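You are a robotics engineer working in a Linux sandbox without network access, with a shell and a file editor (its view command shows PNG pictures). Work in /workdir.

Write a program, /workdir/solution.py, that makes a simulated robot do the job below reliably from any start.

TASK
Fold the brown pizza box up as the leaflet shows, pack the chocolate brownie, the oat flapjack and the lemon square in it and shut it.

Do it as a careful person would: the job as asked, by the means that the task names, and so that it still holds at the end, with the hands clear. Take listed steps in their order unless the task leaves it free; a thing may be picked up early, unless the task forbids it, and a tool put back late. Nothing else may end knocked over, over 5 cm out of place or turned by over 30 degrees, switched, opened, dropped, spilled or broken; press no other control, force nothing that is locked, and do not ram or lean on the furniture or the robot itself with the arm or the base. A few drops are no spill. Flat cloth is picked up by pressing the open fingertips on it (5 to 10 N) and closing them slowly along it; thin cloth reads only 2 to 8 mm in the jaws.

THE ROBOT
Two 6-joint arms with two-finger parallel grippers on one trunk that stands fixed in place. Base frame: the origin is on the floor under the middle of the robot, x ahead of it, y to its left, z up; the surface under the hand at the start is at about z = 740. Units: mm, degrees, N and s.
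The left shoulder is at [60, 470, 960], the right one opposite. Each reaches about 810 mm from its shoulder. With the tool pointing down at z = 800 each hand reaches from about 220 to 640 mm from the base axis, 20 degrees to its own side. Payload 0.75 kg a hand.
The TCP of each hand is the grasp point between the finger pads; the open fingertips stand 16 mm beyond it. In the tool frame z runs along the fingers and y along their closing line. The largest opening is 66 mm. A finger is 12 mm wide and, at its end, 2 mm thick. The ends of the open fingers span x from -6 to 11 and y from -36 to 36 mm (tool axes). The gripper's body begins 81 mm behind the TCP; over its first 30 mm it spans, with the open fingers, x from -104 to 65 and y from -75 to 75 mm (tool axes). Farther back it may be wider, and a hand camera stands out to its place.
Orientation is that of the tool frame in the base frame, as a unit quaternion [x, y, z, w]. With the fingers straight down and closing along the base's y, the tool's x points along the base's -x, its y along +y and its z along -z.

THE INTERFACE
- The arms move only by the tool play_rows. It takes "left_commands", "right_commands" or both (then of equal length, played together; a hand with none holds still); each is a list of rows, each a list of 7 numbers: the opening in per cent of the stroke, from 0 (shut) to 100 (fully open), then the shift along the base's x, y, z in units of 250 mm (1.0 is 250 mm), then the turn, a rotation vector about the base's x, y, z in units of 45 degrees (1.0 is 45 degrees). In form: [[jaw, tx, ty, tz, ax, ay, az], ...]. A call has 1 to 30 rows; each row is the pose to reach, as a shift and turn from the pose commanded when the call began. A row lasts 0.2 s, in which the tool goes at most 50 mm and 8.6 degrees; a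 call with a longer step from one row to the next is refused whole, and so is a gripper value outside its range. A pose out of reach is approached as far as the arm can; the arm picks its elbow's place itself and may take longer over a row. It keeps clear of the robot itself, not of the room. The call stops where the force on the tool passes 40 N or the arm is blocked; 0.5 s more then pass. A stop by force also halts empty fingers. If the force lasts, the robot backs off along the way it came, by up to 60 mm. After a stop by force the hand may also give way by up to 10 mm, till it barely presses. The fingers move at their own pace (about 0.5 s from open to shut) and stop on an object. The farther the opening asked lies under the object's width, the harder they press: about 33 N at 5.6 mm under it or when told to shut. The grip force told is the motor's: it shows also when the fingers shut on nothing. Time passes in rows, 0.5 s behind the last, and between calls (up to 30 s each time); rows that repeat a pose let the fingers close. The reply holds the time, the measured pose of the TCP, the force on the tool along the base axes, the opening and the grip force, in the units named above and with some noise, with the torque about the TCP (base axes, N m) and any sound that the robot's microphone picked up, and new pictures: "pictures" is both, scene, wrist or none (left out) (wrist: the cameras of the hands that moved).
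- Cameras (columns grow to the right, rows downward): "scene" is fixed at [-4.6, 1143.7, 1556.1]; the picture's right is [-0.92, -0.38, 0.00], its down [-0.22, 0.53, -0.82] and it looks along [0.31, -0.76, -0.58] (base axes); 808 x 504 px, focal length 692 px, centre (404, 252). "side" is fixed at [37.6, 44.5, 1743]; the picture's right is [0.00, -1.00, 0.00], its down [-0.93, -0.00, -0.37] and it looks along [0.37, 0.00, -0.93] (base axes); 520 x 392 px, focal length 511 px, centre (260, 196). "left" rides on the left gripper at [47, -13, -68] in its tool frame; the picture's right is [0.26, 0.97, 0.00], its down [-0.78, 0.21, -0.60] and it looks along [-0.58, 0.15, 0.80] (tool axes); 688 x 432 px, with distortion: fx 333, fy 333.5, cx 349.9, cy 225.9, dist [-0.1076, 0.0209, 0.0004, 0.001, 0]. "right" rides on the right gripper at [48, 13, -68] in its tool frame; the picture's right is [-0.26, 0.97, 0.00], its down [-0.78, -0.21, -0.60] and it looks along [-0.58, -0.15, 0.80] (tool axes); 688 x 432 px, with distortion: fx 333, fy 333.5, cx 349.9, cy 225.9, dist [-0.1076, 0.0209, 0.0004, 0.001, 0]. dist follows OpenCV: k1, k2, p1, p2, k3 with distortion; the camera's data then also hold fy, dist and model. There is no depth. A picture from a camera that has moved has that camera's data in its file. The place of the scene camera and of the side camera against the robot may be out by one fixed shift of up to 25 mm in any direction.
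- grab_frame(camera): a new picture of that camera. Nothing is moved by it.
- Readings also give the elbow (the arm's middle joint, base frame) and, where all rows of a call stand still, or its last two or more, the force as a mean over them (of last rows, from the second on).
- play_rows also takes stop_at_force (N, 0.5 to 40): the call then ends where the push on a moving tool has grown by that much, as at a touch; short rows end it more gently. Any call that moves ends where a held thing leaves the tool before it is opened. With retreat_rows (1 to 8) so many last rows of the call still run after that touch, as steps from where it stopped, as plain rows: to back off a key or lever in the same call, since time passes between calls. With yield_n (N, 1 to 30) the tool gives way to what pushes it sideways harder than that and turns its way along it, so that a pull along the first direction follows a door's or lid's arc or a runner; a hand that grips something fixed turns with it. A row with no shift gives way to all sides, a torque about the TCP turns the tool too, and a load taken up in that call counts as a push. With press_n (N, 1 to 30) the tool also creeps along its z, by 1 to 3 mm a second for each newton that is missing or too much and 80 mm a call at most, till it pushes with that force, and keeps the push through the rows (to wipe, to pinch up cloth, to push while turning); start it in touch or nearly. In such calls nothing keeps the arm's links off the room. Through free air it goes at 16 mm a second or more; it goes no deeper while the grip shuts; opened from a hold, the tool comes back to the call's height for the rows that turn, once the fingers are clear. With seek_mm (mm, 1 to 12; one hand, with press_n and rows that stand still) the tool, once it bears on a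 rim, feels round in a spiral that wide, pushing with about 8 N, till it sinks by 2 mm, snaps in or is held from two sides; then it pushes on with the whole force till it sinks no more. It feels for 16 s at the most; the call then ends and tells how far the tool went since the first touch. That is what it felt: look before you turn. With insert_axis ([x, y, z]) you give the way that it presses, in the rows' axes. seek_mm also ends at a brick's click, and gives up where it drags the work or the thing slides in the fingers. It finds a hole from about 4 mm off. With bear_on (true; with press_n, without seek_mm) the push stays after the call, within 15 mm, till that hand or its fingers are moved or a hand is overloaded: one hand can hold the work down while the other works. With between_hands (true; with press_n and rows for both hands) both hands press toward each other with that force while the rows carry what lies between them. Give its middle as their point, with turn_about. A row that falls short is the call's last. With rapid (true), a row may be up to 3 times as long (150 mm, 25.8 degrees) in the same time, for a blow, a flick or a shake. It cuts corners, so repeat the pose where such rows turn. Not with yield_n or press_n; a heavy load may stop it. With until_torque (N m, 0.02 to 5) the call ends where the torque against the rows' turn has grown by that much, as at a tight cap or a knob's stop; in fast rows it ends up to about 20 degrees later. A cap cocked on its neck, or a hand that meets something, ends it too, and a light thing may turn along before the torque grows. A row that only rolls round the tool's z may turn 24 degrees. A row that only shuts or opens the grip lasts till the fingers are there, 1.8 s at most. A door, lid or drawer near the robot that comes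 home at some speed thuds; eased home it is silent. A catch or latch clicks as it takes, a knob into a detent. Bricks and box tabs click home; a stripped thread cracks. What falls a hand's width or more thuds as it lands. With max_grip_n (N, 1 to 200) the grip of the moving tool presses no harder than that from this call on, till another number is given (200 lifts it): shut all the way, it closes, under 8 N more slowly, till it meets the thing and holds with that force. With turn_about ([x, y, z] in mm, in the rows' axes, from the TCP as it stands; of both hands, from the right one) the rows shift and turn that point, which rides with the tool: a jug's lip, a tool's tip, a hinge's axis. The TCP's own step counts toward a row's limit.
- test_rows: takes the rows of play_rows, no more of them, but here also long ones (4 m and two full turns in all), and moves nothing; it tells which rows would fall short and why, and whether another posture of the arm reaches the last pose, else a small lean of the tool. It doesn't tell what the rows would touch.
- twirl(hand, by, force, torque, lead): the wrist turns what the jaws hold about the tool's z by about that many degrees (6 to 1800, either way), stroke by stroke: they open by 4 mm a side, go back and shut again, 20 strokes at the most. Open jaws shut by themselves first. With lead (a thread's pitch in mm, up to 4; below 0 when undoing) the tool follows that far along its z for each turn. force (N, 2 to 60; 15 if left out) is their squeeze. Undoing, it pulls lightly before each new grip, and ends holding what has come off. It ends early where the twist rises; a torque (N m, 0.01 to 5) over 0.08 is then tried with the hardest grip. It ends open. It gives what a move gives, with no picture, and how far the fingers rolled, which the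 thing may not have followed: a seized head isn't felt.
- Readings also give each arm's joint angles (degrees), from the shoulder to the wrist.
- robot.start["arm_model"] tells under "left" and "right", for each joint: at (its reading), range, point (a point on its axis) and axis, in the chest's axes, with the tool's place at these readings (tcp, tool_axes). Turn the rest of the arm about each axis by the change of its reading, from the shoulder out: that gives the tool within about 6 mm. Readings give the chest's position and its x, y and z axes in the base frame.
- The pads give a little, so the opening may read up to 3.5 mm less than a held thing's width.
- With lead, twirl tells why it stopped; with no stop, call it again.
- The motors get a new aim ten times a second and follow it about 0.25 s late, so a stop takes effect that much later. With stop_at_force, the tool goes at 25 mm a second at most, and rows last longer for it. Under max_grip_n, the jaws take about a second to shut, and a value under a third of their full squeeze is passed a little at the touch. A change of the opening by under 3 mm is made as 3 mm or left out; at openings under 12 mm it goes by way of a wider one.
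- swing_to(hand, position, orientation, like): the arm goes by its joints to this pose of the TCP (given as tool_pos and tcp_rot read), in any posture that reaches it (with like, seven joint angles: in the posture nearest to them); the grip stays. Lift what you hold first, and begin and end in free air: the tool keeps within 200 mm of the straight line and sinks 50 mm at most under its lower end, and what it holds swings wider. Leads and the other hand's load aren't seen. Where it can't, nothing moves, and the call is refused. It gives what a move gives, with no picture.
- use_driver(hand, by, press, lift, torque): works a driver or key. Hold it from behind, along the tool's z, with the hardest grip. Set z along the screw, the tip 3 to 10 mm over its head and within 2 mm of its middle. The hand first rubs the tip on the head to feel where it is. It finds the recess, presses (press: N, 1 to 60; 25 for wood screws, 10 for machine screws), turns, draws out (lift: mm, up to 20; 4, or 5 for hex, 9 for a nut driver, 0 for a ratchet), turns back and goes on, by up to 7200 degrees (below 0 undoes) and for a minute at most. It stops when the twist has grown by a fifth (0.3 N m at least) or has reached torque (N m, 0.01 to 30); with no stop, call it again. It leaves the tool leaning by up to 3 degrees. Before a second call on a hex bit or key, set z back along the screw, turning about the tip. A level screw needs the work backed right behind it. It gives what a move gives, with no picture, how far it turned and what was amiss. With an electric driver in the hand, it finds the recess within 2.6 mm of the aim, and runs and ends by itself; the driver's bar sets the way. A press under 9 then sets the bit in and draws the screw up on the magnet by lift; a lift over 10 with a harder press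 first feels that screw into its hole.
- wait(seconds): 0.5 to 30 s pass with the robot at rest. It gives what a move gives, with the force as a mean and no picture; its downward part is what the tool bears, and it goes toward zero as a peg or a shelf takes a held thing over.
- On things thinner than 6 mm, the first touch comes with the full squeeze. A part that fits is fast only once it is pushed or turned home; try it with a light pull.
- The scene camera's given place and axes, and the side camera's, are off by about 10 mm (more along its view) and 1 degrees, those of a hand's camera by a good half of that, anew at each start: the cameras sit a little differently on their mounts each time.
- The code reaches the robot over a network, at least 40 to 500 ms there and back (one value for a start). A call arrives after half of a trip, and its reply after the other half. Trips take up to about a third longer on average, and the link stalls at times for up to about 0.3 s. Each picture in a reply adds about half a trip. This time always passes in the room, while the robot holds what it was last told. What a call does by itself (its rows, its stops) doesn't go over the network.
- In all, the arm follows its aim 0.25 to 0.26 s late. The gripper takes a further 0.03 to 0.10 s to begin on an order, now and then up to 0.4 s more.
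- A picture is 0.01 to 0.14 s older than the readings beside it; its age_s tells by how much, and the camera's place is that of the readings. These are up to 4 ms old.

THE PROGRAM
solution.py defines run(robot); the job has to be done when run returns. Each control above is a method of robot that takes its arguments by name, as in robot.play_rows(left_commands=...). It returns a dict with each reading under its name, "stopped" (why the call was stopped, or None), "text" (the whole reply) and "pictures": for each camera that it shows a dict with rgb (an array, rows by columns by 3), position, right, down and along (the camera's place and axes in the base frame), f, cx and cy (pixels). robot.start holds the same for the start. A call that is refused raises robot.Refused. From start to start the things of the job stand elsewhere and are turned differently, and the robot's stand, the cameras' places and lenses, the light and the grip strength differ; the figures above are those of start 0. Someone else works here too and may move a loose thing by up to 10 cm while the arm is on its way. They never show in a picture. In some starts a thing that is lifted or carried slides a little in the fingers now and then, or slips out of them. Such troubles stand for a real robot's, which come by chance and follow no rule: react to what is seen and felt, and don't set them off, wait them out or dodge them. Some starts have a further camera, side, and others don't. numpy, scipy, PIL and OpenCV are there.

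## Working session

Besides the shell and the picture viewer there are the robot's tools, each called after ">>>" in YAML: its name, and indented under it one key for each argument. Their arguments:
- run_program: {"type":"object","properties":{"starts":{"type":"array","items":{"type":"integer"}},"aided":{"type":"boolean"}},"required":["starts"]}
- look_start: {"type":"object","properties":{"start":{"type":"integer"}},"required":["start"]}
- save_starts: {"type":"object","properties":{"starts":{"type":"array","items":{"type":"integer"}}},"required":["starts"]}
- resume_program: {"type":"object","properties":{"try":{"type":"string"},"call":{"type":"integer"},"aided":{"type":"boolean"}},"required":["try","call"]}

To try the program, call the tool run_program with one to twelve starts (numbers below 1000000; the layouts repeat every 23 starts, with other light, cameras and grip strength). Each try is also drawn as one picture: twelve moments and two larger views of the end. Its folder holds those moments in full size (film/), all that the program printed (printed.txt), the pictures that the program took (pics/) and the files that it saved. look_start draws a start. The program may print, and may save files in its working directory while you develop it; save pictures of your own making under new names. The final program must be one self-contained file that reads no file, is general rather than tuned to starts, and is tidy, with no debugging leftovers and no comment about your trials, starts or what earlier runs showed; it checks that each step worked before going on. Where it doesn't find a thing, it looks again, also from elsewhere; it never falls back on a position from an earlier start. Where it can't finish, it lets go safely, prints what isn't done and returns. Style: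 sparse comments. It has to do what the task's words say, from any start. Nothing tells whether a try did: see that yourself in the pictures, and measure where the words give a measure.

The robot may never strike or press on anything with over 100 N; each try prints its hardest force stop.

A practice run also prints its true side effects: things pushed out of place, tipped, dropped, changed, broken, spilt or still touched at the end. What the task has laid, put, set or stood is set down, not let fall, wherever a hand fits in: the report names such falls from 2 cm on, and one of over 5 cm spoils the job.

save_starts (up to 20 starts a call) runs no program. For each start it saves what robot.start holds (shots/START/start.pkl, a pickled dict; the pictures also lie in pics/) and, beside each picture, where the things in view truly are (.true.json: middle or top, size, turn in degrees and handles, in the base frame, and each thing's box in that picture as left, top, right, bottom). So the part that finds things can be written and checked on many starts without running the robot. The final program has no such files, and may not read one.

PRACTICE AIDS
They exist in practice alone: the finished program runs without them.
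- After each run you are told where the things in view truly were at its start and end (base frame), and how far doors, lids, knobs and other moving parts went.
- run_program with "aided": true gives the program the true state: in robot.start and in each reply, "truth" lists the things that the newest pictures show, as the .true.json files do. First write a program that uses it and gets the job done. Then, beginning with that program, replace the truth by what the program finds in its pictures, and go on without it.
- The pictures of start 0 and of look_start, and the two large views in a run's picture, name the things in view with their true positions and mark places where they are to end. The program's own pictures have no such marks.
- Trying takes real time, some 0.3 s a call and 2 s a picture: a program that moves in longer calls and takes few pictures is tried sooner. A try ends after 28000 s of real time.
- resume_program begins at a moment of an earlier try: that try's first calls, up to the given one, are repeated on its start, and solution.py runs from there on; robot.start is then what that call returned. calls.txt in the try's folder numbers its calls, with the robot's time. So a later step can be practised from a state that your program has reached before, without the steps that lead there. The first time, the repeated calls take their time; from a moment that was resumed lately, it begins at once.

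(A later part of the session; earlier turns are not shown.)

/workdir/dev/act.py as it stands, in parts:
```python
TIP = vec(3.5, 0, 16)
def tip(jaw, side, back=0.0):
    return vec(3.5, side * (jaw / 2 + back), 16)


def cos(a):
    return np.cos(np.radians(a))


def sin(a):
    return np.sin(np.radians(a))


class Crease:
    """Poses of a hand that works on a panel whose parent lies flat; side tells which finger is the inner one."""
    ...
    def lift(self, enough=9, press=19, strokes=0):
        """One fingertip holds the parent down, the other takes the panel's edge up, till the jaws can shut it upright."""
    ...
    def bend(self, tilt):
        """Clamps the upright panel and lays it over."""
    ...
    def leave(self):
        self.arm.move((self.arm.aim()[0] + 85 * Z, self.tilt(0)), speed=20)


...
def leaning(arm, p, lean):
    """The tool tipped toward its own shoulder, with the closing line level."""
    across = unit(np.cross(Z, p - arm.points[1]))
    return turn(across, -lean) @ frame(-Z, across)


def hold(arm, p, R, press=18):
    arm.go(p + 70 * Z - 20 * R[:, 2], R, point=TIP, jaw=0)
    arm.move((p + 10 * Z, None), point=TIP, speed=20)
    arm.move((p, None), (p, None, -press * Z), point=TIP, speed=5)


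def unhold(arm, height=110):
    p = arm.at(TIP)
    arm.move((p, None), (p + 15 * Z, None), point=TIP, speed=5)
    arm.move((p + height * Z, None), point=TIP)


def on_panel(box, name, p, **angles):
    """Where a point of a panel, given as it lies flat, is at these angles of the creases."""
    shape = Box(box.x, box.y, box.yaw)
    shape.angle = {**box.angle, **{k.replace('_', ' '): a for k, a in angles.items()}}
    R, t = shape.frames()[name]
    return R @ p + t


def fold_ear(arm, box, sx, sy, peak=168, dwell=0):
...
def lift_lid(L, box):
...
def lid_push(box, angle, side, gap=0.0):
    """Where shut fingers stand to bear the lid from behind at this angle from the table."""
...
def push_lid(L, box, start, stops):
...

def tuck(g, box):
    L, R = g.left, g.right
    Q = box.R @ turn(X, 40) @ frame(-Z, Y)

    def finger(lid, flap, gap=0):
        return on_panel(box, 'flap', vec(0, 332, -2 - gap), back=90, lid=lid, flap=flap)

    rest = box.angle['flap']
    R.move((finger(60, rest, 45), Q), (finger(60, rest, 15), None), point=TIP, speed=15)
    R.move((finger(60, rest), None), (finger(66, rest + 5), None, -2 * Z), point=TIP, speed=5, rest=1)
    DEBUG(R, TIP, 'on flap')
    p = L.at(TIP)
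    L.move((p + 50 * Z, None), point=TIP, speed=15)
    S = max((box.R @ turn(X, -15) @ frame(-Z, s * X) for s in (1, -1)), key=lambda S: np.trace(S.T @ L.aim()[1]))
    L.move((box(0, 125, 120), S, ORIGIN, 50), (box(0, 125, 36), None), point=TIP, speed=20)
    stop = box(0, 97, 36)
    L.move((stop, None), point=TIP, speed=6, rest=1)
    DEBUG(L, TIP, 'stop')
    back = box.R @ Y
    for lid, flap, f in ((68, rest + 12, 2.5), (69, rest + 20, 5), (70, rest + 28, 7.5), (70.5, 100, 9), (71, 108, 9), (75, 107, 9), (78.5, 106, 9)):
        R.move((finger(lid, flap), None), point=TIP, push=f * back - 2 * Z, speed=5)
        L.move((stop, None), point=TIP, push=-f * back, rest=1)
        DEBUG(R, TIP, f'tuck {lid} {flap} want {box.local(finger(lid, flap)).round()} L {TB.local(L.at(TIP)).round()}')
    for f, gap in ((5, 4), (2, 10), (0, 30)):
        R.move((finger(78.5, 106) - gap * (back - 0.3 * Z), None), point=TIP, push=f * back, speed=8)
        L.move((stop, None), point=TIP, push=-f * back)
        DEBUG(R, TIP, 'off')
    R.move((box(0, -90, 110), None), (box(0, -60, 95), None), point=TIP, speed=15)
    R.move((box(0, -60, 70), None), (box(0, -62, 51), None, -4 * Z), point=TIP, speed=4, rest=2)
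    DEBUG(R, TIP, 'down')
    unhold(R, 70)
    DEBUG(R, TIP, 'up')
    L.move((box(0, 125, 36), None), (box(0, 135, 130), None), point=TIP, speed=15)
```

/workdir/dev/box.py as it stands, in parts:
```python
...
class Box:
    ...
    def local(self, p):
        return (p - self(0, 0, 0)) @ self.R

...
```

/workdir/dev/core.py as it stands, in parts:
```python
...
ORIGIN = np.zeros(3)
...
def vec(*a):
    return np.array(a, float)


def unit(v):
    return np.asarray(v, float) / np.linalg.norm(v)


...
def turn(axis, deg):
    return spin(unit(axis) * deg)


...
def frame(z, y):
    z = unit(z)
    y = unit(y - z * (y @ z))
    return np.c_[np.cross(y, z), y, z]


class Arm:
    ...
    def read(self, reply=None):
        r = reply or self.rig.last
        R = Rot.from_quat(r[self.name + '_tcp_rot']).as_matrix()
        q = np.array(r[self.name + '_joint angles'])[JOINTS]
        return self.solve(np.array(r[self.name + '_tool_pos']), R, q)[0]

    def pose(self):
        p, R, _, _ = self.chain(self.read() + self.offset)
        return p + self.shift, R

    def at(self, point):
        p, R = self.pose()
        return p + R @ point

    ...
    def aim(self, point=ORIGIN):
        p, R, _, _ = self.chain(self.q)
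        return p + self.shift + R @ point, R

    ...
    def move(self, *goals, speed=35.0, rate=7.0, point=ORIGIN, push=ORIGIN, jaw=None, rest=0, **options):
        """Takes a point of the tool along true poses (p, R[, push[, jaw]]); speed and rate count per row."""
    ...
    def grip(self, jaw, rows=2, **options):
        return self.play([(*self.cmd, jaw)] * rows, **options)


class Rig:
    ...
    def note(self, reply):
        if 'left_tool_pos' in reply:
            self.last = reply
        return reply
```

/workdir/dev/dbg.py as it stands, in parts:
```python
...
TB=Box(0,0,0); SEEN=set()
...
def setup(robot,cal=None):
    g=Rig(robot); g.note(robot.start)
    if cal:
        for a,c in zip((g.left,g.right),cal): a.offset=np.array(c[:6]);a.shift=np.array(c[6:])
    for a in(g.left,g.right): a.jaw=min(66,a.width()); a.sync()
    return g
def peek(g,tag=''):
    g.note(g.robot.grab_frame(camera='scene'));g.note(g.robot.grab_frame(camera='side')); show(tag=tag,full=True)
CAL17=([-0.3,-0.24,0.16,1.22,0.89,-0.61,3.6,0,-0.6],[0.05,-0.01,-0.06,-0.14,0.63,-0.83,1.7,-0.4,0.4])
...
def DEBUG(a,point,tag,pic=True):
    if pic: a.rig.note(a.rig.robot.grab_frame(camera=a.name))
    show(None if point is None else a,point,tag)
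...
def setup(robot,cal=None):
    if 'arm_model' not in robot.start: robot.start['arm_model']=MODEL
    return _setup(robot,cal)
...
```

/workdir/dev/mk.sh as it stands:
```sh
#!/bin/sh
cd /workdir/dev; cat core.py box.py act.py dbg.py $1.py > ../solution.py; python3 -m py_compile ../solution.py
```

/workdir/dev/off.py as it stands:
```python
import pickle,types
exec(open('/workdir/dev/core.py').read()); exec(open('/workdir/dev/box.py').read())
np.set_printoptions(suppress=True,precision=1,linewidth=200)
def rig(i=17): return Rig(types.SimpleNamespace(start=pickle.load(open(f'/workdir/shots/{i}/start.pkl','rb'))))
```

>>> resume_program:
  try: "062_start17"
  call: 653
  aided: true

```text
start 17: the program ran to its end; ended at 1269 s after 75 calls; force stops 0; side effects: none; picture: runs/063_start17/film.png
truly, at the start (base frame, mm): brown pizza box middle [465.0, 60.0, 741.0], turned -6.0 degrees; chocolate brownie middle [407.0, -283.0, 758.0], turned -52.0 degrees; brown pizza box inside top [465.0, 62.0, 743.0], turned -6.0 degrees; oat flapjack middle [476.0, -241.0, 757.0], turned -62.0 degrees; lemon square middle [544.0, -199.0, 757.0], turned -55.0 degrees; brown pizza box left side middle [357.0, 70.0, 741.0], turned to 0.0 degrees (shut 90.0, open 0.0); white serving board middle [476.0, -241.0, 744.0], turned -58.0 degrees; brown pizza box inner wall middle [449.0, -107.0, 741.0], turned to 0.0 degrees (shut 90.0, open 0.0); brown pizza box left back ear middle [368.0, 183.0, 741.0], turned to 0.0 degrees (shut 90.0, open 0.0); brown pizza box wall top middle [451.0, -80.0, 741.0], turned to -0.0 degrees (shut 90.0, open 0.0); brown pizza box left front ear middle [346.0, -44.0, 741.0], turned to -0.0 degrees (shut 90.0,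 open 0.0); brown pizza box front wall middle [454.0, -53.0, 741.0], turned to -0.0 degrees (shut 90.0, open 0.0); brown pizza box back wall middle [476.0, 173.0, 741.0], turned to -0.0 degrees (shut 90.0, open 0.0); brown pizza box left lid wing middle [389.0, 293.0, 741.0], turned to 0.0 degrees (shut 90.0, open 0.0); brown pizza box right front ear middle [561.0, -65.0, 741.0], turned to -0.0 degrees (shut 90.0, open 0.0); brown pizza box lid middle [486.0, 280.0, 741.0], turned to 0.0 degrees (shut 90.0, open 0.0)
truly, at the end (base frame, mm): brown pizza box middle [430.0, 56.0, 741.0], turned 10.0 degrees; chocolate brownie middle [407.0, -283.0, 758.0], turned -52.0 degrees; brown pizza box inside top [430.0, 58.0, 743.0], turned 10.0 degrees; oat flapjack middle [476.0, -241.0, 757.0], turned -62.0 degrees; lemon square middle [544.0, -199.0, 757.0], turned -55.0 degrees; brown pizza box lid middle [409.0, 177.0, 862.0], turned to 38.7 degrees (shut 90.0, open 0.0); brown pizza box wall top middle [445.0, -29.0, 789.0], turned to 91.1 degrees (shut 90.0, open 0.0); brown pizza box lid flap middle [412.0, 163.0, 954.0], turned to 67.7 degrees (shut 90.0, open 0.0); brown pizza box right lid wing middle [489.0, 172.0, 866.0], turned to 96.0 degrees (shut 90.0, open 0.0); brown pizza box inner wall middle [444.0, -25.0, 766.0], turned to 88.0 degrees (shut 90.0, open 0.0); brown pizza box front wall middle [445.0, -32.0, 766.0], turned to 89.4 degrees (shut 90.0, open 0.0); brown pizza box left lid wing middle [334.0, 146.0, 866.0], turned to 90.1 degrees (shut 90.0, open 0.0); brown pizza box right side middle [513.0, 70.0, 766.0], turned to 89.3 degrees (shut 90.0, open 0.0); brown pizza box left side middle [347.0, 41.0, 766.0], turned to 89.3 degrees (shut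 90.0, open 0.0); brown pizza box back wall middle [412.0, 159.0, 760.0], turned to 49.3 degrees (shut 90.0, open 0.0); brown pizza box right back ear middle [472.0, 150.0, 766.0], turned to 89.5 degrees (shut 90.0, open 0.0)
truly, parts that move: brown pizza box left side turns from 90 (shut) to 0 (open) degrees: 0 at the start, 0 to 89.3 on the way, 89.3 at the end; brown pizza box inner wall turns from 90 (shut) to 0 (open) degrees: 0 at the start, 0 to 88 on the way, 88 at the end; brown pizza box left back ear turns from 90 (shut) to 0 (open) degrees: 0 at the start, 0 to 90 on the way, 89.8 at the end; brown pizza box wall top turns from 90 (shut) to 0 (open) degrees: -0 at the start, -0 to 91.2 on the way, 91.1 at the end; brown pizza box left front ear turns from 90 (shut) to 0 (open) degrees: -0 at the start, -0 to -0 on the way, -0 at the end; brown pizza box front wall turns from 90 (shut) to 0 (open) degrees: -0 at the start, -0 to 90 on the way, 89.4 at the end; brown pizza box back wall turns from 90 (shut) to 0 (open) degrees: -0 at the start, -0.1 to 90.5 on the way, 49.3 at the end; brown pizza box left lid wing turns from 90 (shut) to 0 (open) degrees: 0 at the start, 0 to 91.6 on the way, 90.1 at the end
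4  box 432,100,10 LS=89 RS=89 FW=89 WT=91 IW=88 BW=41 FL=63 LW=90 RW=96 LBE=90 RBE=90
8 hold r[  2 -87  51] F[-2 -2 23] w0/25
12 push 95 l[  0  83 192] F[-5  5  0] w0/26 BW=89 LID=6
14 push 120 l[  2  20 178] F[-7  7  0] w0/26 BW=90 LID=29
16 push 135 l[  2 -13 156] F[-6  9 -1] w0/25 LID=44
18 push 145 l[  2 -34 137] F[-7  9  0] w0/25 LID=55
20 push 152 l[  2 -45 122] F[-7  9  0] w0/26 LID=62
23 alone l[  2 -45 122] F[-5  7  0] w0/26 box 432,99,10
26 on flap r[  0 -87  96] F[2 0 4] w0/25 box 432,98,10 LID=67 FL=67
30 stop l[ 0 98 34] F[-6  6  1] w50/0
33 tuck 68 74.9 want [  0. -86.  93.] L [ 2. 95. 35.] r[ -1 -83  89] F[3 0 3] w0/25 box 429,99,10 LID=68 FL=82
36 tuck 69 82.9 want [ -0. -84.  88.] L [  2. 125.  36.] r[ -9 -29  83] F[-8 -6  2] w0/25 box 431,61,10 BW=59 LID=43
39 tuck 70 90.9 want [ -0. -81.  83.] L [ -0. 124.  37.] r[-12 -17  80] F[-11  -6   2] w0/25 box 430,58,10
42 tuck 70.5 100 want [ -0. -77.  80.] L [ -1. 122.  38.] r[-18  -6  78] F[-8 -6  2] w0/25 box 430,56,10
45 tuck 71 108 want [  0. -74.  77.] L [ -0. 123.  38.] r[-17  -4  75] F[-10  -8   3] w0/25
48 tuck 75 107 want [ -0. -76.  66.] L [ -0. 122.  39.] r[-19  -4  63] F[-3 -2  3] w0/25
51 tuck 78.5 106 want [ -0. -77.  56.] L [  0. 122.  39.] r[-18  -5  55] F[1 1 2] w0/25
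54 off r[ -4 -23  56] F[13  8 -5] w0/25 BW=57
57 off r[  6 -39  57] F[12  7 -6] w0/25 BW=55
60 off r[  9 -66  61] F[12  7 -6] w0/25 BW=54 LID=41
63 down r[  5 -23  40] F[-3 -1  2] w0/25
66 up r[  5 -23 105] F[ 1  1 -4] w0/25
69  box 430,56,10 LS=89 RS=89 FW=89 WT=91 IW=88 BW=49 LID=39 FL=68 LW=90 RW=96 LBE=90 RBE=90
72  box 430,56,10 LS=89 RS=89 FW=89 WT=91 IW=88 BW=49 LID=39 FL=68 LW=90 RW=96 LBE=90 RBE=90
75  box 430,56,10 LS=89 RS=89 FW=89 WT=91 IW=88 BW=49 LID=39 FL=68 LW=90 RW=96 LBE=90 RBE=90
```

```bash
cd /workdir; python3 - <<'EOF'
s=open('dev/act.py').read()
s=s[:s.index('def tuck')]+'''def tuck(g, box):
    L, R = g.left, g.right
    Q, low, back = box.R @ turn(X, 44) @ frame(-Z, Y), tip(32, -1), box.R @ Y

    def finger(lid, flap, gap=0):
        return on_panel(box, 'flap', vec(0, 332, -gap), back=90, lid=lid, flap=flap)

    rest = box.angle['flap']
    R.move((finger(60, rest, 45), Q, ORIGIN, 32), (finger(60, rest, 15), None), point=low, speed=15)
    R.move((finger(60, rest), None), (finger(67, rest + 10), None, -2 * Z), point=low, speed=5, rest=1)
    DEBUG(R, low, 'on flap')
    p = L.at(TIP)
    L.move((p + 50 * Z, None), point=TIP, speed=15)
    S = max((box.R @ turn(X, -15) @ frame(-Z, s * X) for s in (1, -1)), key=lambda S: np.trace(S.T @ L.aim()[1]))
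    L.move((box(0, 125, 120), S, ORIGIN, 50), (box(0, 125, 36), None), point=TIP, speed=20)
    stop = box(0, 96, 36)
    L.move((stop, None), point=TIP, speed=6, rest=1)
    DEBUG(L, TIP, 'stop')
    f = 0
    for lid, flap in [(70, a) for a in np.arange(rest + 20, 104, 8)] + [(71, 104)] * 3 + [(75, 104), (78, 103), (80, 102)]:
        goal = finger(lid, flap)
        miss = (goal - R.at(low) - stop + L.at(TIP)) @ back
        f = np.clip(f + 0.14 * miss, 0, 12)
        R.move((goal, None), point=low, push=f * back - 2 * Z, speed=5)
        L.move((stop, None), point=TIP, push=-f * back, rest=1)
        DEBUG(R, low, f'tuck {lid} {flap:.0f} f{f:.1f} want {box.local(goal).round()} L {TB.local(L.at(TIP)).round()}')
    for t in (0.6, 0.3, 0):
        R.move((goal - (1 - t) * 8 * back, None), point=low, push=t * f * back - 2 * Z, speed=8)
        L.move((stop, None), point=TIP, push=-t * f * back)
        DEBUG(R, low, 'off')
    R.move((box(0, -105, 95), None), point=low, speed=10)
    DEBUG(R, low, 'off')
    R.move((box(0, -60, 100), None, ORIGIN, 0), point=TIP, speed=15)
    R.move((box(0, -60, 75), None), (box(0, -62, 52), None, -4 * Z), point=TIP, speed=4, rest=2)
    DEBUG(R, TIP, 'down')
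    unhold(R, 70)
    DEBUG(R, TIP, 'up')
    L.move((box(0, 125, 36), None), (box(0, 135, 130), None), point=TIP, speed=15)
'''
open('dev/act.py','w').write(s)
EOF
cat > dev/e35.py <<'EOF'
def snap():
    box=Box(TB.x,TB.y,TB.yaw); box.angle=dict(TB.angle); return box
@guard
def run(robot):
    g=setup(robot,CAL17); L,R=g.left,g.right
    L.move((L.aim()[0]+60*Z,None),speed=15); peek(g)
    c=Crease(L,TB,'flap',(0,20,-20),39); c.lift(strokes=2); c.bend(6); c.leave(); peek(g); box=snap()
    hold(R, box(0, -85.5, 52), box.R @ turn(X, 44) @ frame(-Z, Y), 18); R.grip(0); DEBUG(R,TIP,'hold')
    for sx in(-1,1): fold_ear(L,TB,sx,1)
    unhold(R,60)
    p=TB(-15,-12,3); hold(R, p, leaning(R,p,27), 18); DEBUG(R,TIP,'hold')
    lift_lid(L,TB)
    for side in push_lid(L,TB,TB.angle["back"]+TB.angle["lid"],(100,)): pass
    g.note(robot.wait(seconds=20))
    L.move(*[lid_push(TB,a,side) for a in np.linspace(100,50,10)],lid_push(TB,50,side,30),point=TIP)
    unhold(L,100); unhold(R); peek(g); box=snap()
    hold(R, box(0, -85.5, 52), box.R @ turn(X, 44) @ frame(-Z, Y), 18); DEBUG(R,TIP,'hold')
    for i,side in enumerate(push_lid(L,box,box.angle['back']+box.angle['lid'],(152,))): pass
    p,Q=R.pose(); R.move((p,None),(p-15*Q[:,2],None),speed=5); R.move((p-60*Q[:,2]-15*TB.R@Y,None)); DEBUG(L,TIP,'alone')
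    tuck(g,snap()); peek(g); g.note(robot.wait(seconds=30)); peek(g); g.note(robot.wait(seconds=30)); peek(g)
EOF
sh dev/mk.sh e35; grep "^57[789] " runs/055_start17/calls.txt | cut -c1-50
```

```text
577 982.7 s play_rows
578 982.8 s grab_frame
579 983.9 s play_rows
```

>>> resume_program:
  try: "055_start17"
  call: 578
  aided: true

```text
start 17: the program ran to its end; ended at 1052 s after 45 calls; force stops 0; side effects: bake box is still touched; picture: runs/064_start17/film.png
truly, at the start (base frame, mm): brown pizza box middle [465.0, 60.0, 741.0], turned -6.0 degrees; chocolate brownie middle [407.0, -283.0, 758.0], turned -52.0 degrees; brown pizza box inside top [465.0, 62.0, 743.0], turned -6.0 degrees; oat flapjack middle [476.0, -241.0, 757.0], turned -62.0 degrees; lemon square middle [544.0, -199.0, 757.0], turned -55.0 degrees; brown pizza box left side middle [357.0, 70.0, 741.0], turned to 0.0 degrees (shut 90.0, open 0.0); white serving board middle [476.0, -241.0, 744.0], turned -58.0 degrees; brown pizza box inner wall middle [449.0, -107.0, 741.0], turned to 0.0 degrees (shut 90.0, open 0.0); brown pizza box left back ear middle [368.0, 183.0, 741.0], turned to 0.0 degrees (shut 90.0, open 0.0); brown pizza box wall top middle [451.0, -80.0, 741.0], turned to -0.0 degrees (shut 90.0, open 0.0); brown pizza box left front ear middle [346.0, -44.0, 741.0], turned to -0.0 degrees (shut 90.0, open 0.0); brown pizza box front wall middle [454.0, -53.0, 741.0], turned to -0.0 degrees (shut 90.0, open 0.0); brown pizza box back wall middle [476.0, 173.0, 741.0], turned to -0.0 degrees (shut 90.0, open 0.0); brown pizza box left lid wing middle [389.0, 293.0, 741.0], turned to 0.0 degrees (shut 90.0, open 0.0); brown pizza box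 right front ear middle [561.0, -65.0, 741.0], turned to -0.0 degrees (shut 90.0, open 0.0); brown pizza box lid middle [486.0, 280.0, 741.0], turned to 0.0 degrees (shut 90.0, open 0.0)
truly, at the end (base frame, mm): brown pizza box middle [413.0, 101.0, 741.0], turned 19.0 degrees; chocolate brownie middle [407.0, -283.0, 758.0], turned -52.0 degrees; brown pizza box inside top [412.0, 103.0, 743.0], turned 19.0 degrees; oat flapjack middle [476.0, -241.0, 757.0], turned -62.0 degrees; lemon square middle [544.0, -199.0, 757.0], turned -55.0 degrees; brown pizza box inner wall middle [440.0, 24.0, 766.0], turned to 86.5 degrees (shut 90.0, open 0.0); brown pizza box front wall middle [443.0, 17.0, 766.0], turned to 89.4 degrees (shut 90.0, open 0.0); brown pizza box wall top middle [441.0, 20.0, 789.0], turned to 92.7 degrees (shut 90.0, open 0.0); brown pizza box left lid wing middle [264.0, 287.0, 760.0], turned to 91.6 degrees (shut 90.0, open 0.0); brown pizza box left side middle [334.0, 73.0, 766.0], turned to 89.5 degrees (shut 90.0, open 0.0); brown pizza box right side middle [493.0, 129.0, 766.0], turned to 89.5 degrees (shut 90.0, open 0.0); brown pizza box lid flap middle [308.0, 401.0, 756.0], turned to 49.6 degrees (shut 90.0, open 0.0); brown pizza box left back ear middle [331.0, 163.0, 766.0], turned to 89.2 degrees (shut 90.0, open 0.0); brown pizza box lid middle [340.0, 310.0, 742.0], turned to -0.0 degrees (shut 90.0, open 0.0); brown pizza box right back ear middle [439.0, 201.0, 766.0], turned to 89.5 degrees (shut 90.0, open 0.0); brown pizza box back wall middle [376.0, 208.0, 742.0], turned to 0.0 degrees (shut 90.0, open 0.0)
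truly, parts that move: brown pizza box left side turns from 90 (shut) to 0 (open) degrees: 0 at the start, 0 to 89.5 on the way, 89.5 at the end; brown pizza box inner wall turns from 90 (shut) to 0 (open) degrees: 0 at the start, 0 to 88 on the way, 86.5 at the end; brown pizza box left back ear turns from 90 (shut) to 0 (open) degrees: 0 at the start, 0 to 166.1 on the way, 89.2 at the end; brown pizza box wall top turns from 90 (shut) to 0 (open) degrees: -0 at the start, -0 to 92.7 on the way, 92.7 at the end; brown pizza box left front ear turns from 90 (shut) to 0 (open) degrees: -0 at the start, -0 to -0 on the way, -0 at the end; brown pizza box front wall turns from 90 (shut) to 0 (open) degrees: -0 at the start, -0 to 90.5 on the way, 89.4 at the end; brown pizza box back wall turns from 90 (shut) to 0 (open) degrees: -0 at the start, -0.1 to 2.8 on the way, 0 at the end; brown pizza box left lid wing turns from 90 (shut) to 0 (open) degrees: 0 at the start, 0 to 153.3 on the way, 91.6 at the end
5  box 419,104,8 FW=89 WT=91 IW=88 FL=41 LW=92 RW=96 LBE=76 RBE=76
flap 30 -20 0 -1
7 rest
12 shut l[-19 285   3] F[-3 -7 23] w20/8 box 418,110,8 LS=89 RS=89 FL=80
15 deep l[-20 304   3] F[-4  5 11] w2/33 box 427,102,9 FL=95
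20  box 432,95,10 LS=89 RS=89 FW=89 WT=91 IW=88 FL=50 LW=92 RW=96 LBE=76 RBE=76
25 hold r[  0 -86  51] F[ 4  2 21] w0/26 box 432,96,10 FW=90
29 ear l[-64  58  26] F[-3  7  2] w0/25 LBE=166
31 ear LBE=90
35 ear l[65 57 26] F[-9  9  2] w0/26 RBE=168
37 ear RBE=90
43 hold r[ -4 -29   4] F[-3 -2 24] w0/25 box 413,101,19 FW=89 WT=93 IW=86
[-1, np.float64(7.548673779364577)]
TROUBLE the left hand was stopped: row 1 (row 1: the arm would meet the robot's body; short by 14.0 mm and 1.0 degrees)
```

```bash
cd /workdir; cat dev/pl1.py; python3 - <<'EOF'
import json,glob,numpy as np
E=[206,324,270,273,343,308,298,218,209,279,193,266,209,308,257,254,234,266,321,308,199,260,154]
for s in range(23):
    T={}
    for f in glob.glob(f'shots/{s}/pics/*.true.json'):
        d=json.load(open(f)); d=d if isinstance(d,list) else d.get('things',d)
        for x in d: T[x['name']]=x
    b=T['white serving board']; c=np.array(b['centre'][:2]); a=np.radians(b['yaw'])
    cakes=[T[n]['centre'][:2] for n in('chocolate brownie','oat flapjack','lemon square') if n in T]
    u=np.array(cakes[-1])-cakes[0]; u=u/np.linalg.norm(u); v=np.array([-u[1],u[0]])
    K=np.array([c+i*125*u+j*55*v for i in(1,-1) for j in(1,-1)])
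    print(s,'edge',E[s],'board',c,'cakes',[tuple(int(t) for t in k) for k in cakes],'top corners',K[np.argsort(-K[:,1])[:2]].round().astype(int).tolist(),'reach',int(max(np.hypot(k[0]-60,k[1]+470) for k in cakes)))
EOF
```

```text
import sys; sys.path.insert(0,'/workdir/dev')
from util import truth
exec(open('/workdir/dev/off.py').read())
EDGE=[206,324,270,273,343,308,298,218,209,279,193,266,209,308,257,254,234,266,321,308,199,260,154]
for i in range(23):
    t=truth(i); t.update(truth(i+23) if i<17 else {}); b=[v for k,v in t.items() if 'board' in k or 'plate' in k or 'tray' in k][0]; print(b['name'],b['size'],end=' '); Rb=turn(Z,b['yaw'])[:2,:2]
    pts=np.array([(u,v) for u in np.linspace(-55,55,12) for v in np.linspace(-125,125,26)])@Rb.T+b['centre'][:2]
    out=[]
    for yaw in(-15,0,15):
        best=None
        R=turn(Z,yaw)[:2,:2]
        x=max(EDGE[i]+85,350)
        for y in range(60,300,5):
            q=(pts-(x,y))@R
            if not((np.abs(q[:,0])<125)&(q[:,1]>-205)).any(): break
        f=np.array([x,y])+R@(0,-89)
        out.append(f'{x},{y} d={np.linalg.norm(f-(60,-470)):.0f}')
    print(i,out)
0 edge 206 board [ 403. -193.] cakes [(361, -261), (403, -193), (445, -125)] top corners [[422, -58], [515, -116]] reach 516
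1 edge 324 board [ 507. -101.] cakes [(443, -53), (507, -101), (571, -149)] top corners [[440, 18], [374, -70]] reach 603
2 edge 270 board [ 507. -143.] cakes [(446, -92), (507, -143), (569, -194)] top corners [[446, -21], [376, -106]] reach 579
3 edge 273 board [ 454. -188.] cakes [(422, -262), (454, -188), (486, -115)] top corners [[453, -51], [554, -95]] reach 554Traceback (most recent call last):
  File "<stdin>", line 8, in <module>
KeyError: 'white serving board'
```

```bash
cd /workdir; cat dev/util.py; python3 - <<'EOF'
import json,glob,numpy as np
E=[206,324,270,273,343,308,298,218,209,279,193,266,209,308,257,254,234,266,321,308,199,260,154]
for s in range(23):
    T={}
    for f in glob.glob(f'shots/{s}/pics/*.true.json')+glob.glob(f'shots/{s+23}/pics/*.true.json'):
        d=json.load(open(f)); d=d if isinstance(d,list) else d.get('things',d)
        for x in d: T[x['name']]=x
    b=[v for k,v in T.items() if 'board' in k or 'plate' in k or 'tray' in k]
    if not b: print(s,list(T)[:9]); continue
    b=b[0]; c=np.array(b['centre'][:2]); a=np.radians(b['yaw'])
    cakes=[T[n]['centre'][:2] for n in('chocolate brownie','oat flapjack','lemon square') if n in T]
    u=np.array([-np.sin(a),np.cos(a)]); v=np.array([-u[1],u[0]])
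    K=np.array([c+i*125*u+j*55*v for i in(1,-1) for j in(1,-1)])
    print(s,b['name'][:5],'edge',E[s],[tuple(int(t) for t in k) for k in cakes],'top',K[np.argsort(-K[:,1])[:2]].round().astype(int).tolist(),'r',int(max(np.hypot(k[0]-60,k[1]+470) for k in cakes)))
EOF
```

```text
import json,glob,numpy as np,pickle,cv2
np.set_printoptions(suppress=True,precision=2,linewidth=200)
def truth(i):
    th={}
    for f in glob.glob(f'/workdir/shots/{i}/pics/*.true.json'):
        for t in json.load(open(f))['things']: th[t['name'].replace('brown pizza ','').replace('box ','')]=t
    return th
LOC={'left back ear':(-108.2,112.5),'left front ear':(-108.2,-115),'right back ear':(108.2,112.5),'right front ear':(108.2,-115),'box':(0,0),'left side':(-108.2,0),'right side':(108.2,0),'back wall':(0,113.2),'front wall':(0,-113.2),'inner wall':(0,-167.6),'lid':(0,221.2),'wall top':(0,-140.7)}
def boxpose(th):
    A=np.array([LOC[n] for n in LOC if n in th]);B=np.array([th[n]['centre'][:2] for n in LOC if n in th])
    a=A-A.mean(0);b=B-B.mean(0)
    yaw=np.arctan2((a[:,0]*b[:,1]-a[:,1]*b[:,0]).sum(),(a*b).sum())
    R=np.array([[np.cos(yaw),-np.sin(yaw)],[np.sin(yaw),np.cos(yaw)]])
    return np.r_[B.mean(0)-R@A.mean(0),yaw]
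def start(i): return pickle.load(open(f'/workdir/shots/{i}/start.pkl','rb'))
def proj(c,P):
    Q=(P-c['position'])@np.c_[c['right'],c['down'],c['along']]
    x,y=Q[...,0]/Q[...,2],Q[...,1]/Q[...,2]
    if 'dist' in c:
        k1,k2,p1,p2,k3=c['dist']; r=x*x+y*y; g=1+k1*r+k2*r*r+k3*r**3
        x,y=x*g+2*p1*x*y+p2*(r+2*x*x),y*g+p1*(r+2*y*y)+2*p2*x*y
    return np.stack([c['f']*x+c['cx'],c.get('fy',c['f'])*y+c['cy']],-1)
0 white edge 206 [(361, -261), (403, -193), (445, -125)] top [[423, -58], [516, -116]] r 516
1 white edge 324 [(443, -53), (507, -101), (571, -149)] top [[440, 18], [374, -70]] r 603
2 white edge 270 [(446, -92), (507, -143), (569, -194)] top [[447, -21], [376, -105]] r 579
3 white edge 273 [(422, -262), (454, -188), (486, -115)] top [[455, -51], [555, -96]] r 554
4 white edge 343 [(655, -205), (578, -182), (502, -159)] top [[475, -93], [714, -166]] r 651
5 white edge 308 [(581, -244), (547, -172), (513, -99)] top [[544, -35], [444, -82]] r 585
6 white edge 298 [(468, -50), (537, -91), (605, -132)] top [[458, 21], [402, -74]] r 641
7 white edge 218 [(519, -2), (446, -35), (373, -69)] top [[536, 68], [583, -32]] r 655
8 white edge 209 [(462, -56), (491, -131), (520, -205)] top [[498, 5], [395, -34]] r 577
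9 white edge 279 [(461, -99), (521, -152), (580, -206)] top [[465, -27], [391, -109]] r 583
10 white edge 193 [(324, -297), (364, -227), (404, -158)] top [[379, -91], [474, -146]] r 464
11 white edge 266 [(592, -168), (522, -129), (452, -91)] top [[439, -20], [386, -117]] r 611
12 white edge 209 [(377, -156), (412, -228), (448, -299)] top [[407, -92], [308, -140]] r 446
13 white edge 308 [(497, -303), (549, -242), (601, -182)] top [[589, -112], [673, -184]] r 612
14 white edge 257 [(502, -229), (427, -201), (352, -173)] top [[328, -107], [563, -192]] r 503
15 white edge 254 [(357, -226), (413, -284), (468, -342)] top [[366, -156], [287, -232]] r 427
16 white edge 234 [(535, -275), (551, -197), (568, -118)] top [[523, -63], [631, -86]] r 618
17 white edge 266 [(407, -283), (476, -241), (544, -199)] top [[553, -128], [611, -221]] r 554
18 white edge 321 [(468, -292), (533, -245), (598, -199)] top [[604, -128], [667, -218]] r 602
19 white edge 308 [(567, -203), (534, -276), (502, -349)] top [[535, -139], [635, -184]] r 573
20 white edge 199 [(536, -206), (456, -197), (377, -187)] top [[339, -127], [587, -158]] r 544
21 white edge 260 [(441, -72), (471, -146), (501, -220)] top [[475, -9], [373, -51]] r 550
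22 white edge 154 [(436, -184), (385, -123), (333, -62)] top [[347, 8], [263, -63]] r 490
```

```bash
cd /workdir; python3 - <<'EOF'
s=open('dev/act.py').read()
s=s.replace('''    across = unit(np.cross(Z, p - arm.points[1]))
    return turn(across, -lean) @ frame(-Z, across)''','''    across = unit(np.cross(Z, p - arm.points[1]))
    return turn(across, -lean) @ frame(-Z, np.cross(across, Z))''')
open('dev/act.py','w').write(s)
s=open('dev/e35.py').read()
i=s.index("    L.move((L.aim()[0]+60*Z"); j=s.index("    p=TB(-15,-12,3)")
s=s[:i]+"    peek(g); unhold(R,70)\n"+s[j:]
open('dev/e36.py','w').write(s)
EOF
sh dev/mk.sh e36; grep "^61[56] " runs/064_start17/calls.txt | cut -c1-50
```

```text
615 1036.7 s grab_frame
616 1039.1 s play_rows
```

>>> resume_program:
  try: "064_start17"
  call: 615
  aided: true

```text
start 17: the program ran to its end; ended at 1167 s after 62 calls; force stops 1, the hardest at 40 N; side effects: bake box roll is still touched; bake box lid is still touched; bake box flap is still touched; picture: runs/065_start17/film.png
truly, at the start (base frame, mm): brown pizza box middle [465.0, 60.0, 741.0], turned -6.0 degrees; chocolate brownie middle [407.0, -283.0, 758.0], turned -52.0 degrees; brown pizza box inside top [465.0, 62.0, 743.0], turned -6.0 degrees; oat flapjack middle [476.0, -241.0, 757.0], turned -62.0 degrees; lemon square middle [544.0, -199.0, 757.0], turned -55.0 degrees; brown pizza box left side middle [357.0, 70.0, 741.0], turned to 0.0 degrees (shut 90.0, open 0.0); white serving board middle [476.0, -241.0, 744.0], turned -58.0 degrees; brown pizza box inner wall middle [449.0, -107.0, 741.0], turned to 0.0 degrees (shut 90.0, open 0.0); brown pizza box left back ear middle [368.0, 183.0, 741.0], turned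 to 0.0 degrees (shut 90.0, open 0.0); brown pizza box wall top middle [451.0, -80.0, 741.0], turned to -0.0 degrees (shut 90.0, open 0.0); brown pizza box left front ear middle [346.0, -44.0, 741.0], turned to -0.0 degrees (shut 90.0, open 0.0); brown pizza box front wall middle [454.0, -53.0, 741.0], turned to -0.0 degrees (shut 90.0, open 0.0); brown pizza box back wall middle [476.0, 173.0, 741.0], turned to -0.0 degrees (shut 90.0, open 0.0); brown pizza box left lid wing middle [389.0, 293.0, 741.0], turned to 0.0 degrees (shut 90.0, open 0.0); brown pizza box right front ear middle [561.0, -65.0, 741.0], turned to -0.0 degrees (shut 90.0, open 0.0); brown pizza box lid middle [486.0, 280.0, 741.0], turned to 0.0 degrees (shut 90.0, open 0.0)
truly, at the end (base frame, mm): brown pizza box middle [440.0, -6.0, 758.0], turned -5.0 degrees; chocolate brownie middle [407.0, -283.0, 758.0], turned -52.0 degrees; brown pizza box inside top [440.0, -4.0, 759.0], turned -5.0 degrees; oat flapjack middle [476.0, -241.0, 757.0], turned -62.0 degrees; lemon square middle [544.0, -199.0, 757.0], turned -55.0 degrees; brown pizza box lid middle [452.0, 127.0, 826.0], turned to 91.6 degrees (shut 90.0, open 0.0); brown pizza box wall top middle [433.0, -81.0, 820.0], turned to 93.2 degrees (shut 90.0, open 0.0); brown pizza box front wall middle [432.0, -89.0, 798.0], turned to 90.6 degrees (shut 90.0, open 0.0); brown pizza box inner wall middle [433.0, -82.0, 796.0], turned to 85.9 degrees (shut 90.0, open 0.0); brown pizza box right lid wing middle [528.0, 101.0, 828.0], turned to 96.0 degrees (shut 90.0, open 0.0); brown pizza box back wall middle [450.0, 105.0, 741.0], turned to 10.6 degrees (shut 90.0, open 0.0); brown pizza box lid flap middle [450.0, 106.0, 901.0],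 turned to 112.7 degrees (shut 90.0, open 0.0); brown pizza box right back ear middle [505.0, 77.0, 766.0], turned to 89.5 degrees (shut 90.0, open 0.0); brown pizza box left lid wing middle [371.0, 115.0, 828.0], turned to 90.2 degrees (shut 90.0, open 0.0); brown pizza box left back ear middle [391.0, 88.0, 766.0], turned to 89.3 degrees (shut 90.0, open 0.0); brown pizza box right side middle [524.0, -9.0, 782.0], turned to 89.7 degrees (shut 90.0, open 0.0)
truly, parts that move: brown pizza box left side turns from 90 (shut) to 0 (open) degrees: 0 at the start, 0 to 89.8 on the way, 89.8 at the end; brown pizza box inner wall turns from 90 (shut) to 0 (open) degrees: 0 at the start, 0 to 99 on the way, 85.9 at the end; brown pizza box left back ear turns from 90 (shut) to 0 (open) degrees: 0 at the start, 0 to 166.1 on the way, 89.3 at the end; brown pizza box wall top turns from 90 (shut) to 0 (open) degrees: -0 at the start, -0 to 94.5 on the way, 93.2 at the end; brown pizza box left front ear turns from 90 (shut) to 0 (open) degrees: -0 at the start, -0 to -0 on the way, -0 at the end; brown pizza box front wall turns from 90 (shut) to 0 (open) degrees: -0 at the start, -0 to 90.8 on the way, 90.6 at the end; brown pizza box back wall turns from 90 (shut) to 0 (open) degrees: -0 at the start, -1.9 to 90.5 on the way, 10.6 at the end; brown pizza box left lid wing turns from 90 (shut) to 0 (open) degrees: 0 at the start, 0 to 91.6 on the way, 90.2 at the end
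4  box 432,96,9 LS=90 RS=90 FW=89 WT=93 IW=86 LW=92 RW=96 LBE=90 RBE=90
10 hold r[-12 -28   4] F[ 0  2 22] w0/24 box 433,98,-5 z2 t2 BW=-2 LID=-1
[np.float64(19.451798778852748), np.float64(33.53401683255056)]
15 lid l[-79 235  62] F[ 2  1 -5] w2/17 box 433,97,-5 z0 t1 BW=13 LID=6 FL=50
17 lid l[-80 195 119] F[-7  5 -1] w2/17 box 433,96,-5 BW=36 LID=12
19 lid l[-79 131 154] F[-7  8  3] w2/17 BW=62 LW=91
24 let go l[-81 204 176] F[ 0  0 -6] w24/0 box 433,95,-5 BW=24 LID=-1
28 push 100 l[  0  71 191] F[-8  4  1] w1/0 BW=90 LID=8
36  box 433,95,-5 LS=90 RS=90 FW=89 WT=93 IW=86 BW=41 LID=-0 FL=50 LW=90 RW=96 LBE=90 RBE=90
40 hold r[  0 -85  51] F[ 0 -1 23] w0/26
44 push 152 l[  1 -44 122] F[-9  8  2] w1/0 WT=94 IW=85 BW=90 LID=62
47 alone l[  0  24 121] F[-6  5  1] w1/0 box 427,25,-5 z20 t14
50 on flap r[ -1 -67  96] F[2 0 3] w32/0 box 426,2,-5 z24 t15 FW=90 WT=80 IW=99 BW=89 LID=53
54 stop l[ 12 137  65] F[-18  19  29] w50/0 box 434,-5,-6 z22 t14 BW=14 LID=92 FL=116 LBE=98 RBE=94
57 tuck 70 70 f3.1 want [  0. -88.  87.] L [ 13. 138.  64.] r[  1 -70  86] F[ -3 -18  14] w33/4 box 435,-6,-6 z18 t12 WT=88 IW=91 BW=12 LBE=89 RBE=90
60 tuck 70 78 f6.9 want [  0. -85.  85.] L [ 12. 138.  64.] r[  1 -71  83] F[-11 -30  17] w33/4 box 437,-5,-6 z16 t11 WT=91 IW=88
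TROUBLE the right hand was stopped: stopped in row 2 (right hand): the force on the tool passed its limit at 40 N (the readings are from after the stop); the commanded pose is now the measured one
```

```bash
cd /workdir; python3 - <<'EOF'
import pickle,numpy as np
np.set_printoptions(suppress=True,precision=0,linewidth=200)
L=pickle.load(open('runs/065_start17/log.pkl','rb'))
for i in list(range(4,10))+list(range(42,50)):
    r=L[i]
    if 'left_tool_pos' in r: print(i,r['t'],'R',np.array(r['right_tool_pos']),np.array(r['right_force']),np.array(r['right_joint angles']),r['right_grip_width'],[ (x['centre'],x['yaw'],x['tilt']) for x in r.get('truth') or [] if x['name']=='brown pizza box'])
EOF
ls runs/065_start17/film; ls runs/065_start17/pics | tail -22 | grep png
```

```text
5 1040.1 R [452.  -0. 811.] [ 7.  6. -6.] [39. 51.  0. 68. 52. 49. -0.] 0.0 [([432.0, 92.0, 747.0], 9.0, 3)]
6 1041.2 R [453.   0. 867.] [ 2.  2. -5.] [39. 46.  0. 67. 48. 54.  6.] 0.0 [([434.0, 83.0, 789.0], 10.0, 12)]
7 1044.4 R [414.  56. 843.] [ -7. -10.   1.] [56. 47.  0. 63.  1. 43. 90.] 0.0 [([434.0, 99.0, 742.0], -5.0, 0)]
8 1045.8 R [419.  62. 766.] [ -7. -10.   4.] [56. 56.  0. 61.  0. 35. 90.] 0.0 [([434.0, 99.0, 742.0], -5.0, 0)]
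9 1048.2 R [417.  65. 759.] [ 0.  2. 22.] [56. 57.  0. 60. -0. 35. 89.] 0.0 [([433.0, 98.0, 744.0], -5.0, 2)]
42 1137.9 R [429.  -1. 801.] [-0. -1. 23.] [43. 44.  0. 85. 63. 30. -1.] 0.0 [([433.0, 95.0, 741.0], -5.0, 0)]
43 1144.4 R [429.  -1. 801.] [-0. -1. 22.] [43. 44.  0. 85. 63. 30. -1.] 0.0 [([433.0, 95.0, 742.0], -5.0, 0)]
45 1147.1 R [426. -12. 808.] [ 8.  8. -7.] [42. 42.  0. 88. 63. 31. -2.] 0.0 [([429.0, 82.0, 744.0], -5.0, 2)]
46 1148.1 R [424. -57. 841.] [ 9.  6. -6.] [38. 34.  0. 96. 64. 34. -5.] 0.0 [([427.0, 25.0, 762.0], -5.0, 14)]
48 1150.7 R [425. -65. 900.] [-6. -6.  1.] [37. 26.  0. 96. 54. 38.  6.] 31.7 [([426.0, -20.0, 789.0], -5.0, 32)]
49 1153.5 R [424. -65. 858.] [2. 0. 3.] [38. 31.  0. 98. 61. 35. -3.] 31.7 [([426.0, 2.0, 765.0], -5.0, 15)]
00_983s.png
01_983s.png
02_1037s.png
03_1037s.png
04_1038s.png
05_1038s.png
06_1098s.png
07_1098s.png
08_1127s.png
09_1127s.png
10_1167s.png
11_1167s.png
708_left.png
713_left.png
720_scene.png
721_side.png
725_right.png
729_left.png
732_left.png
735_right.png
739_left.png
742_right.png
745_right.png
```

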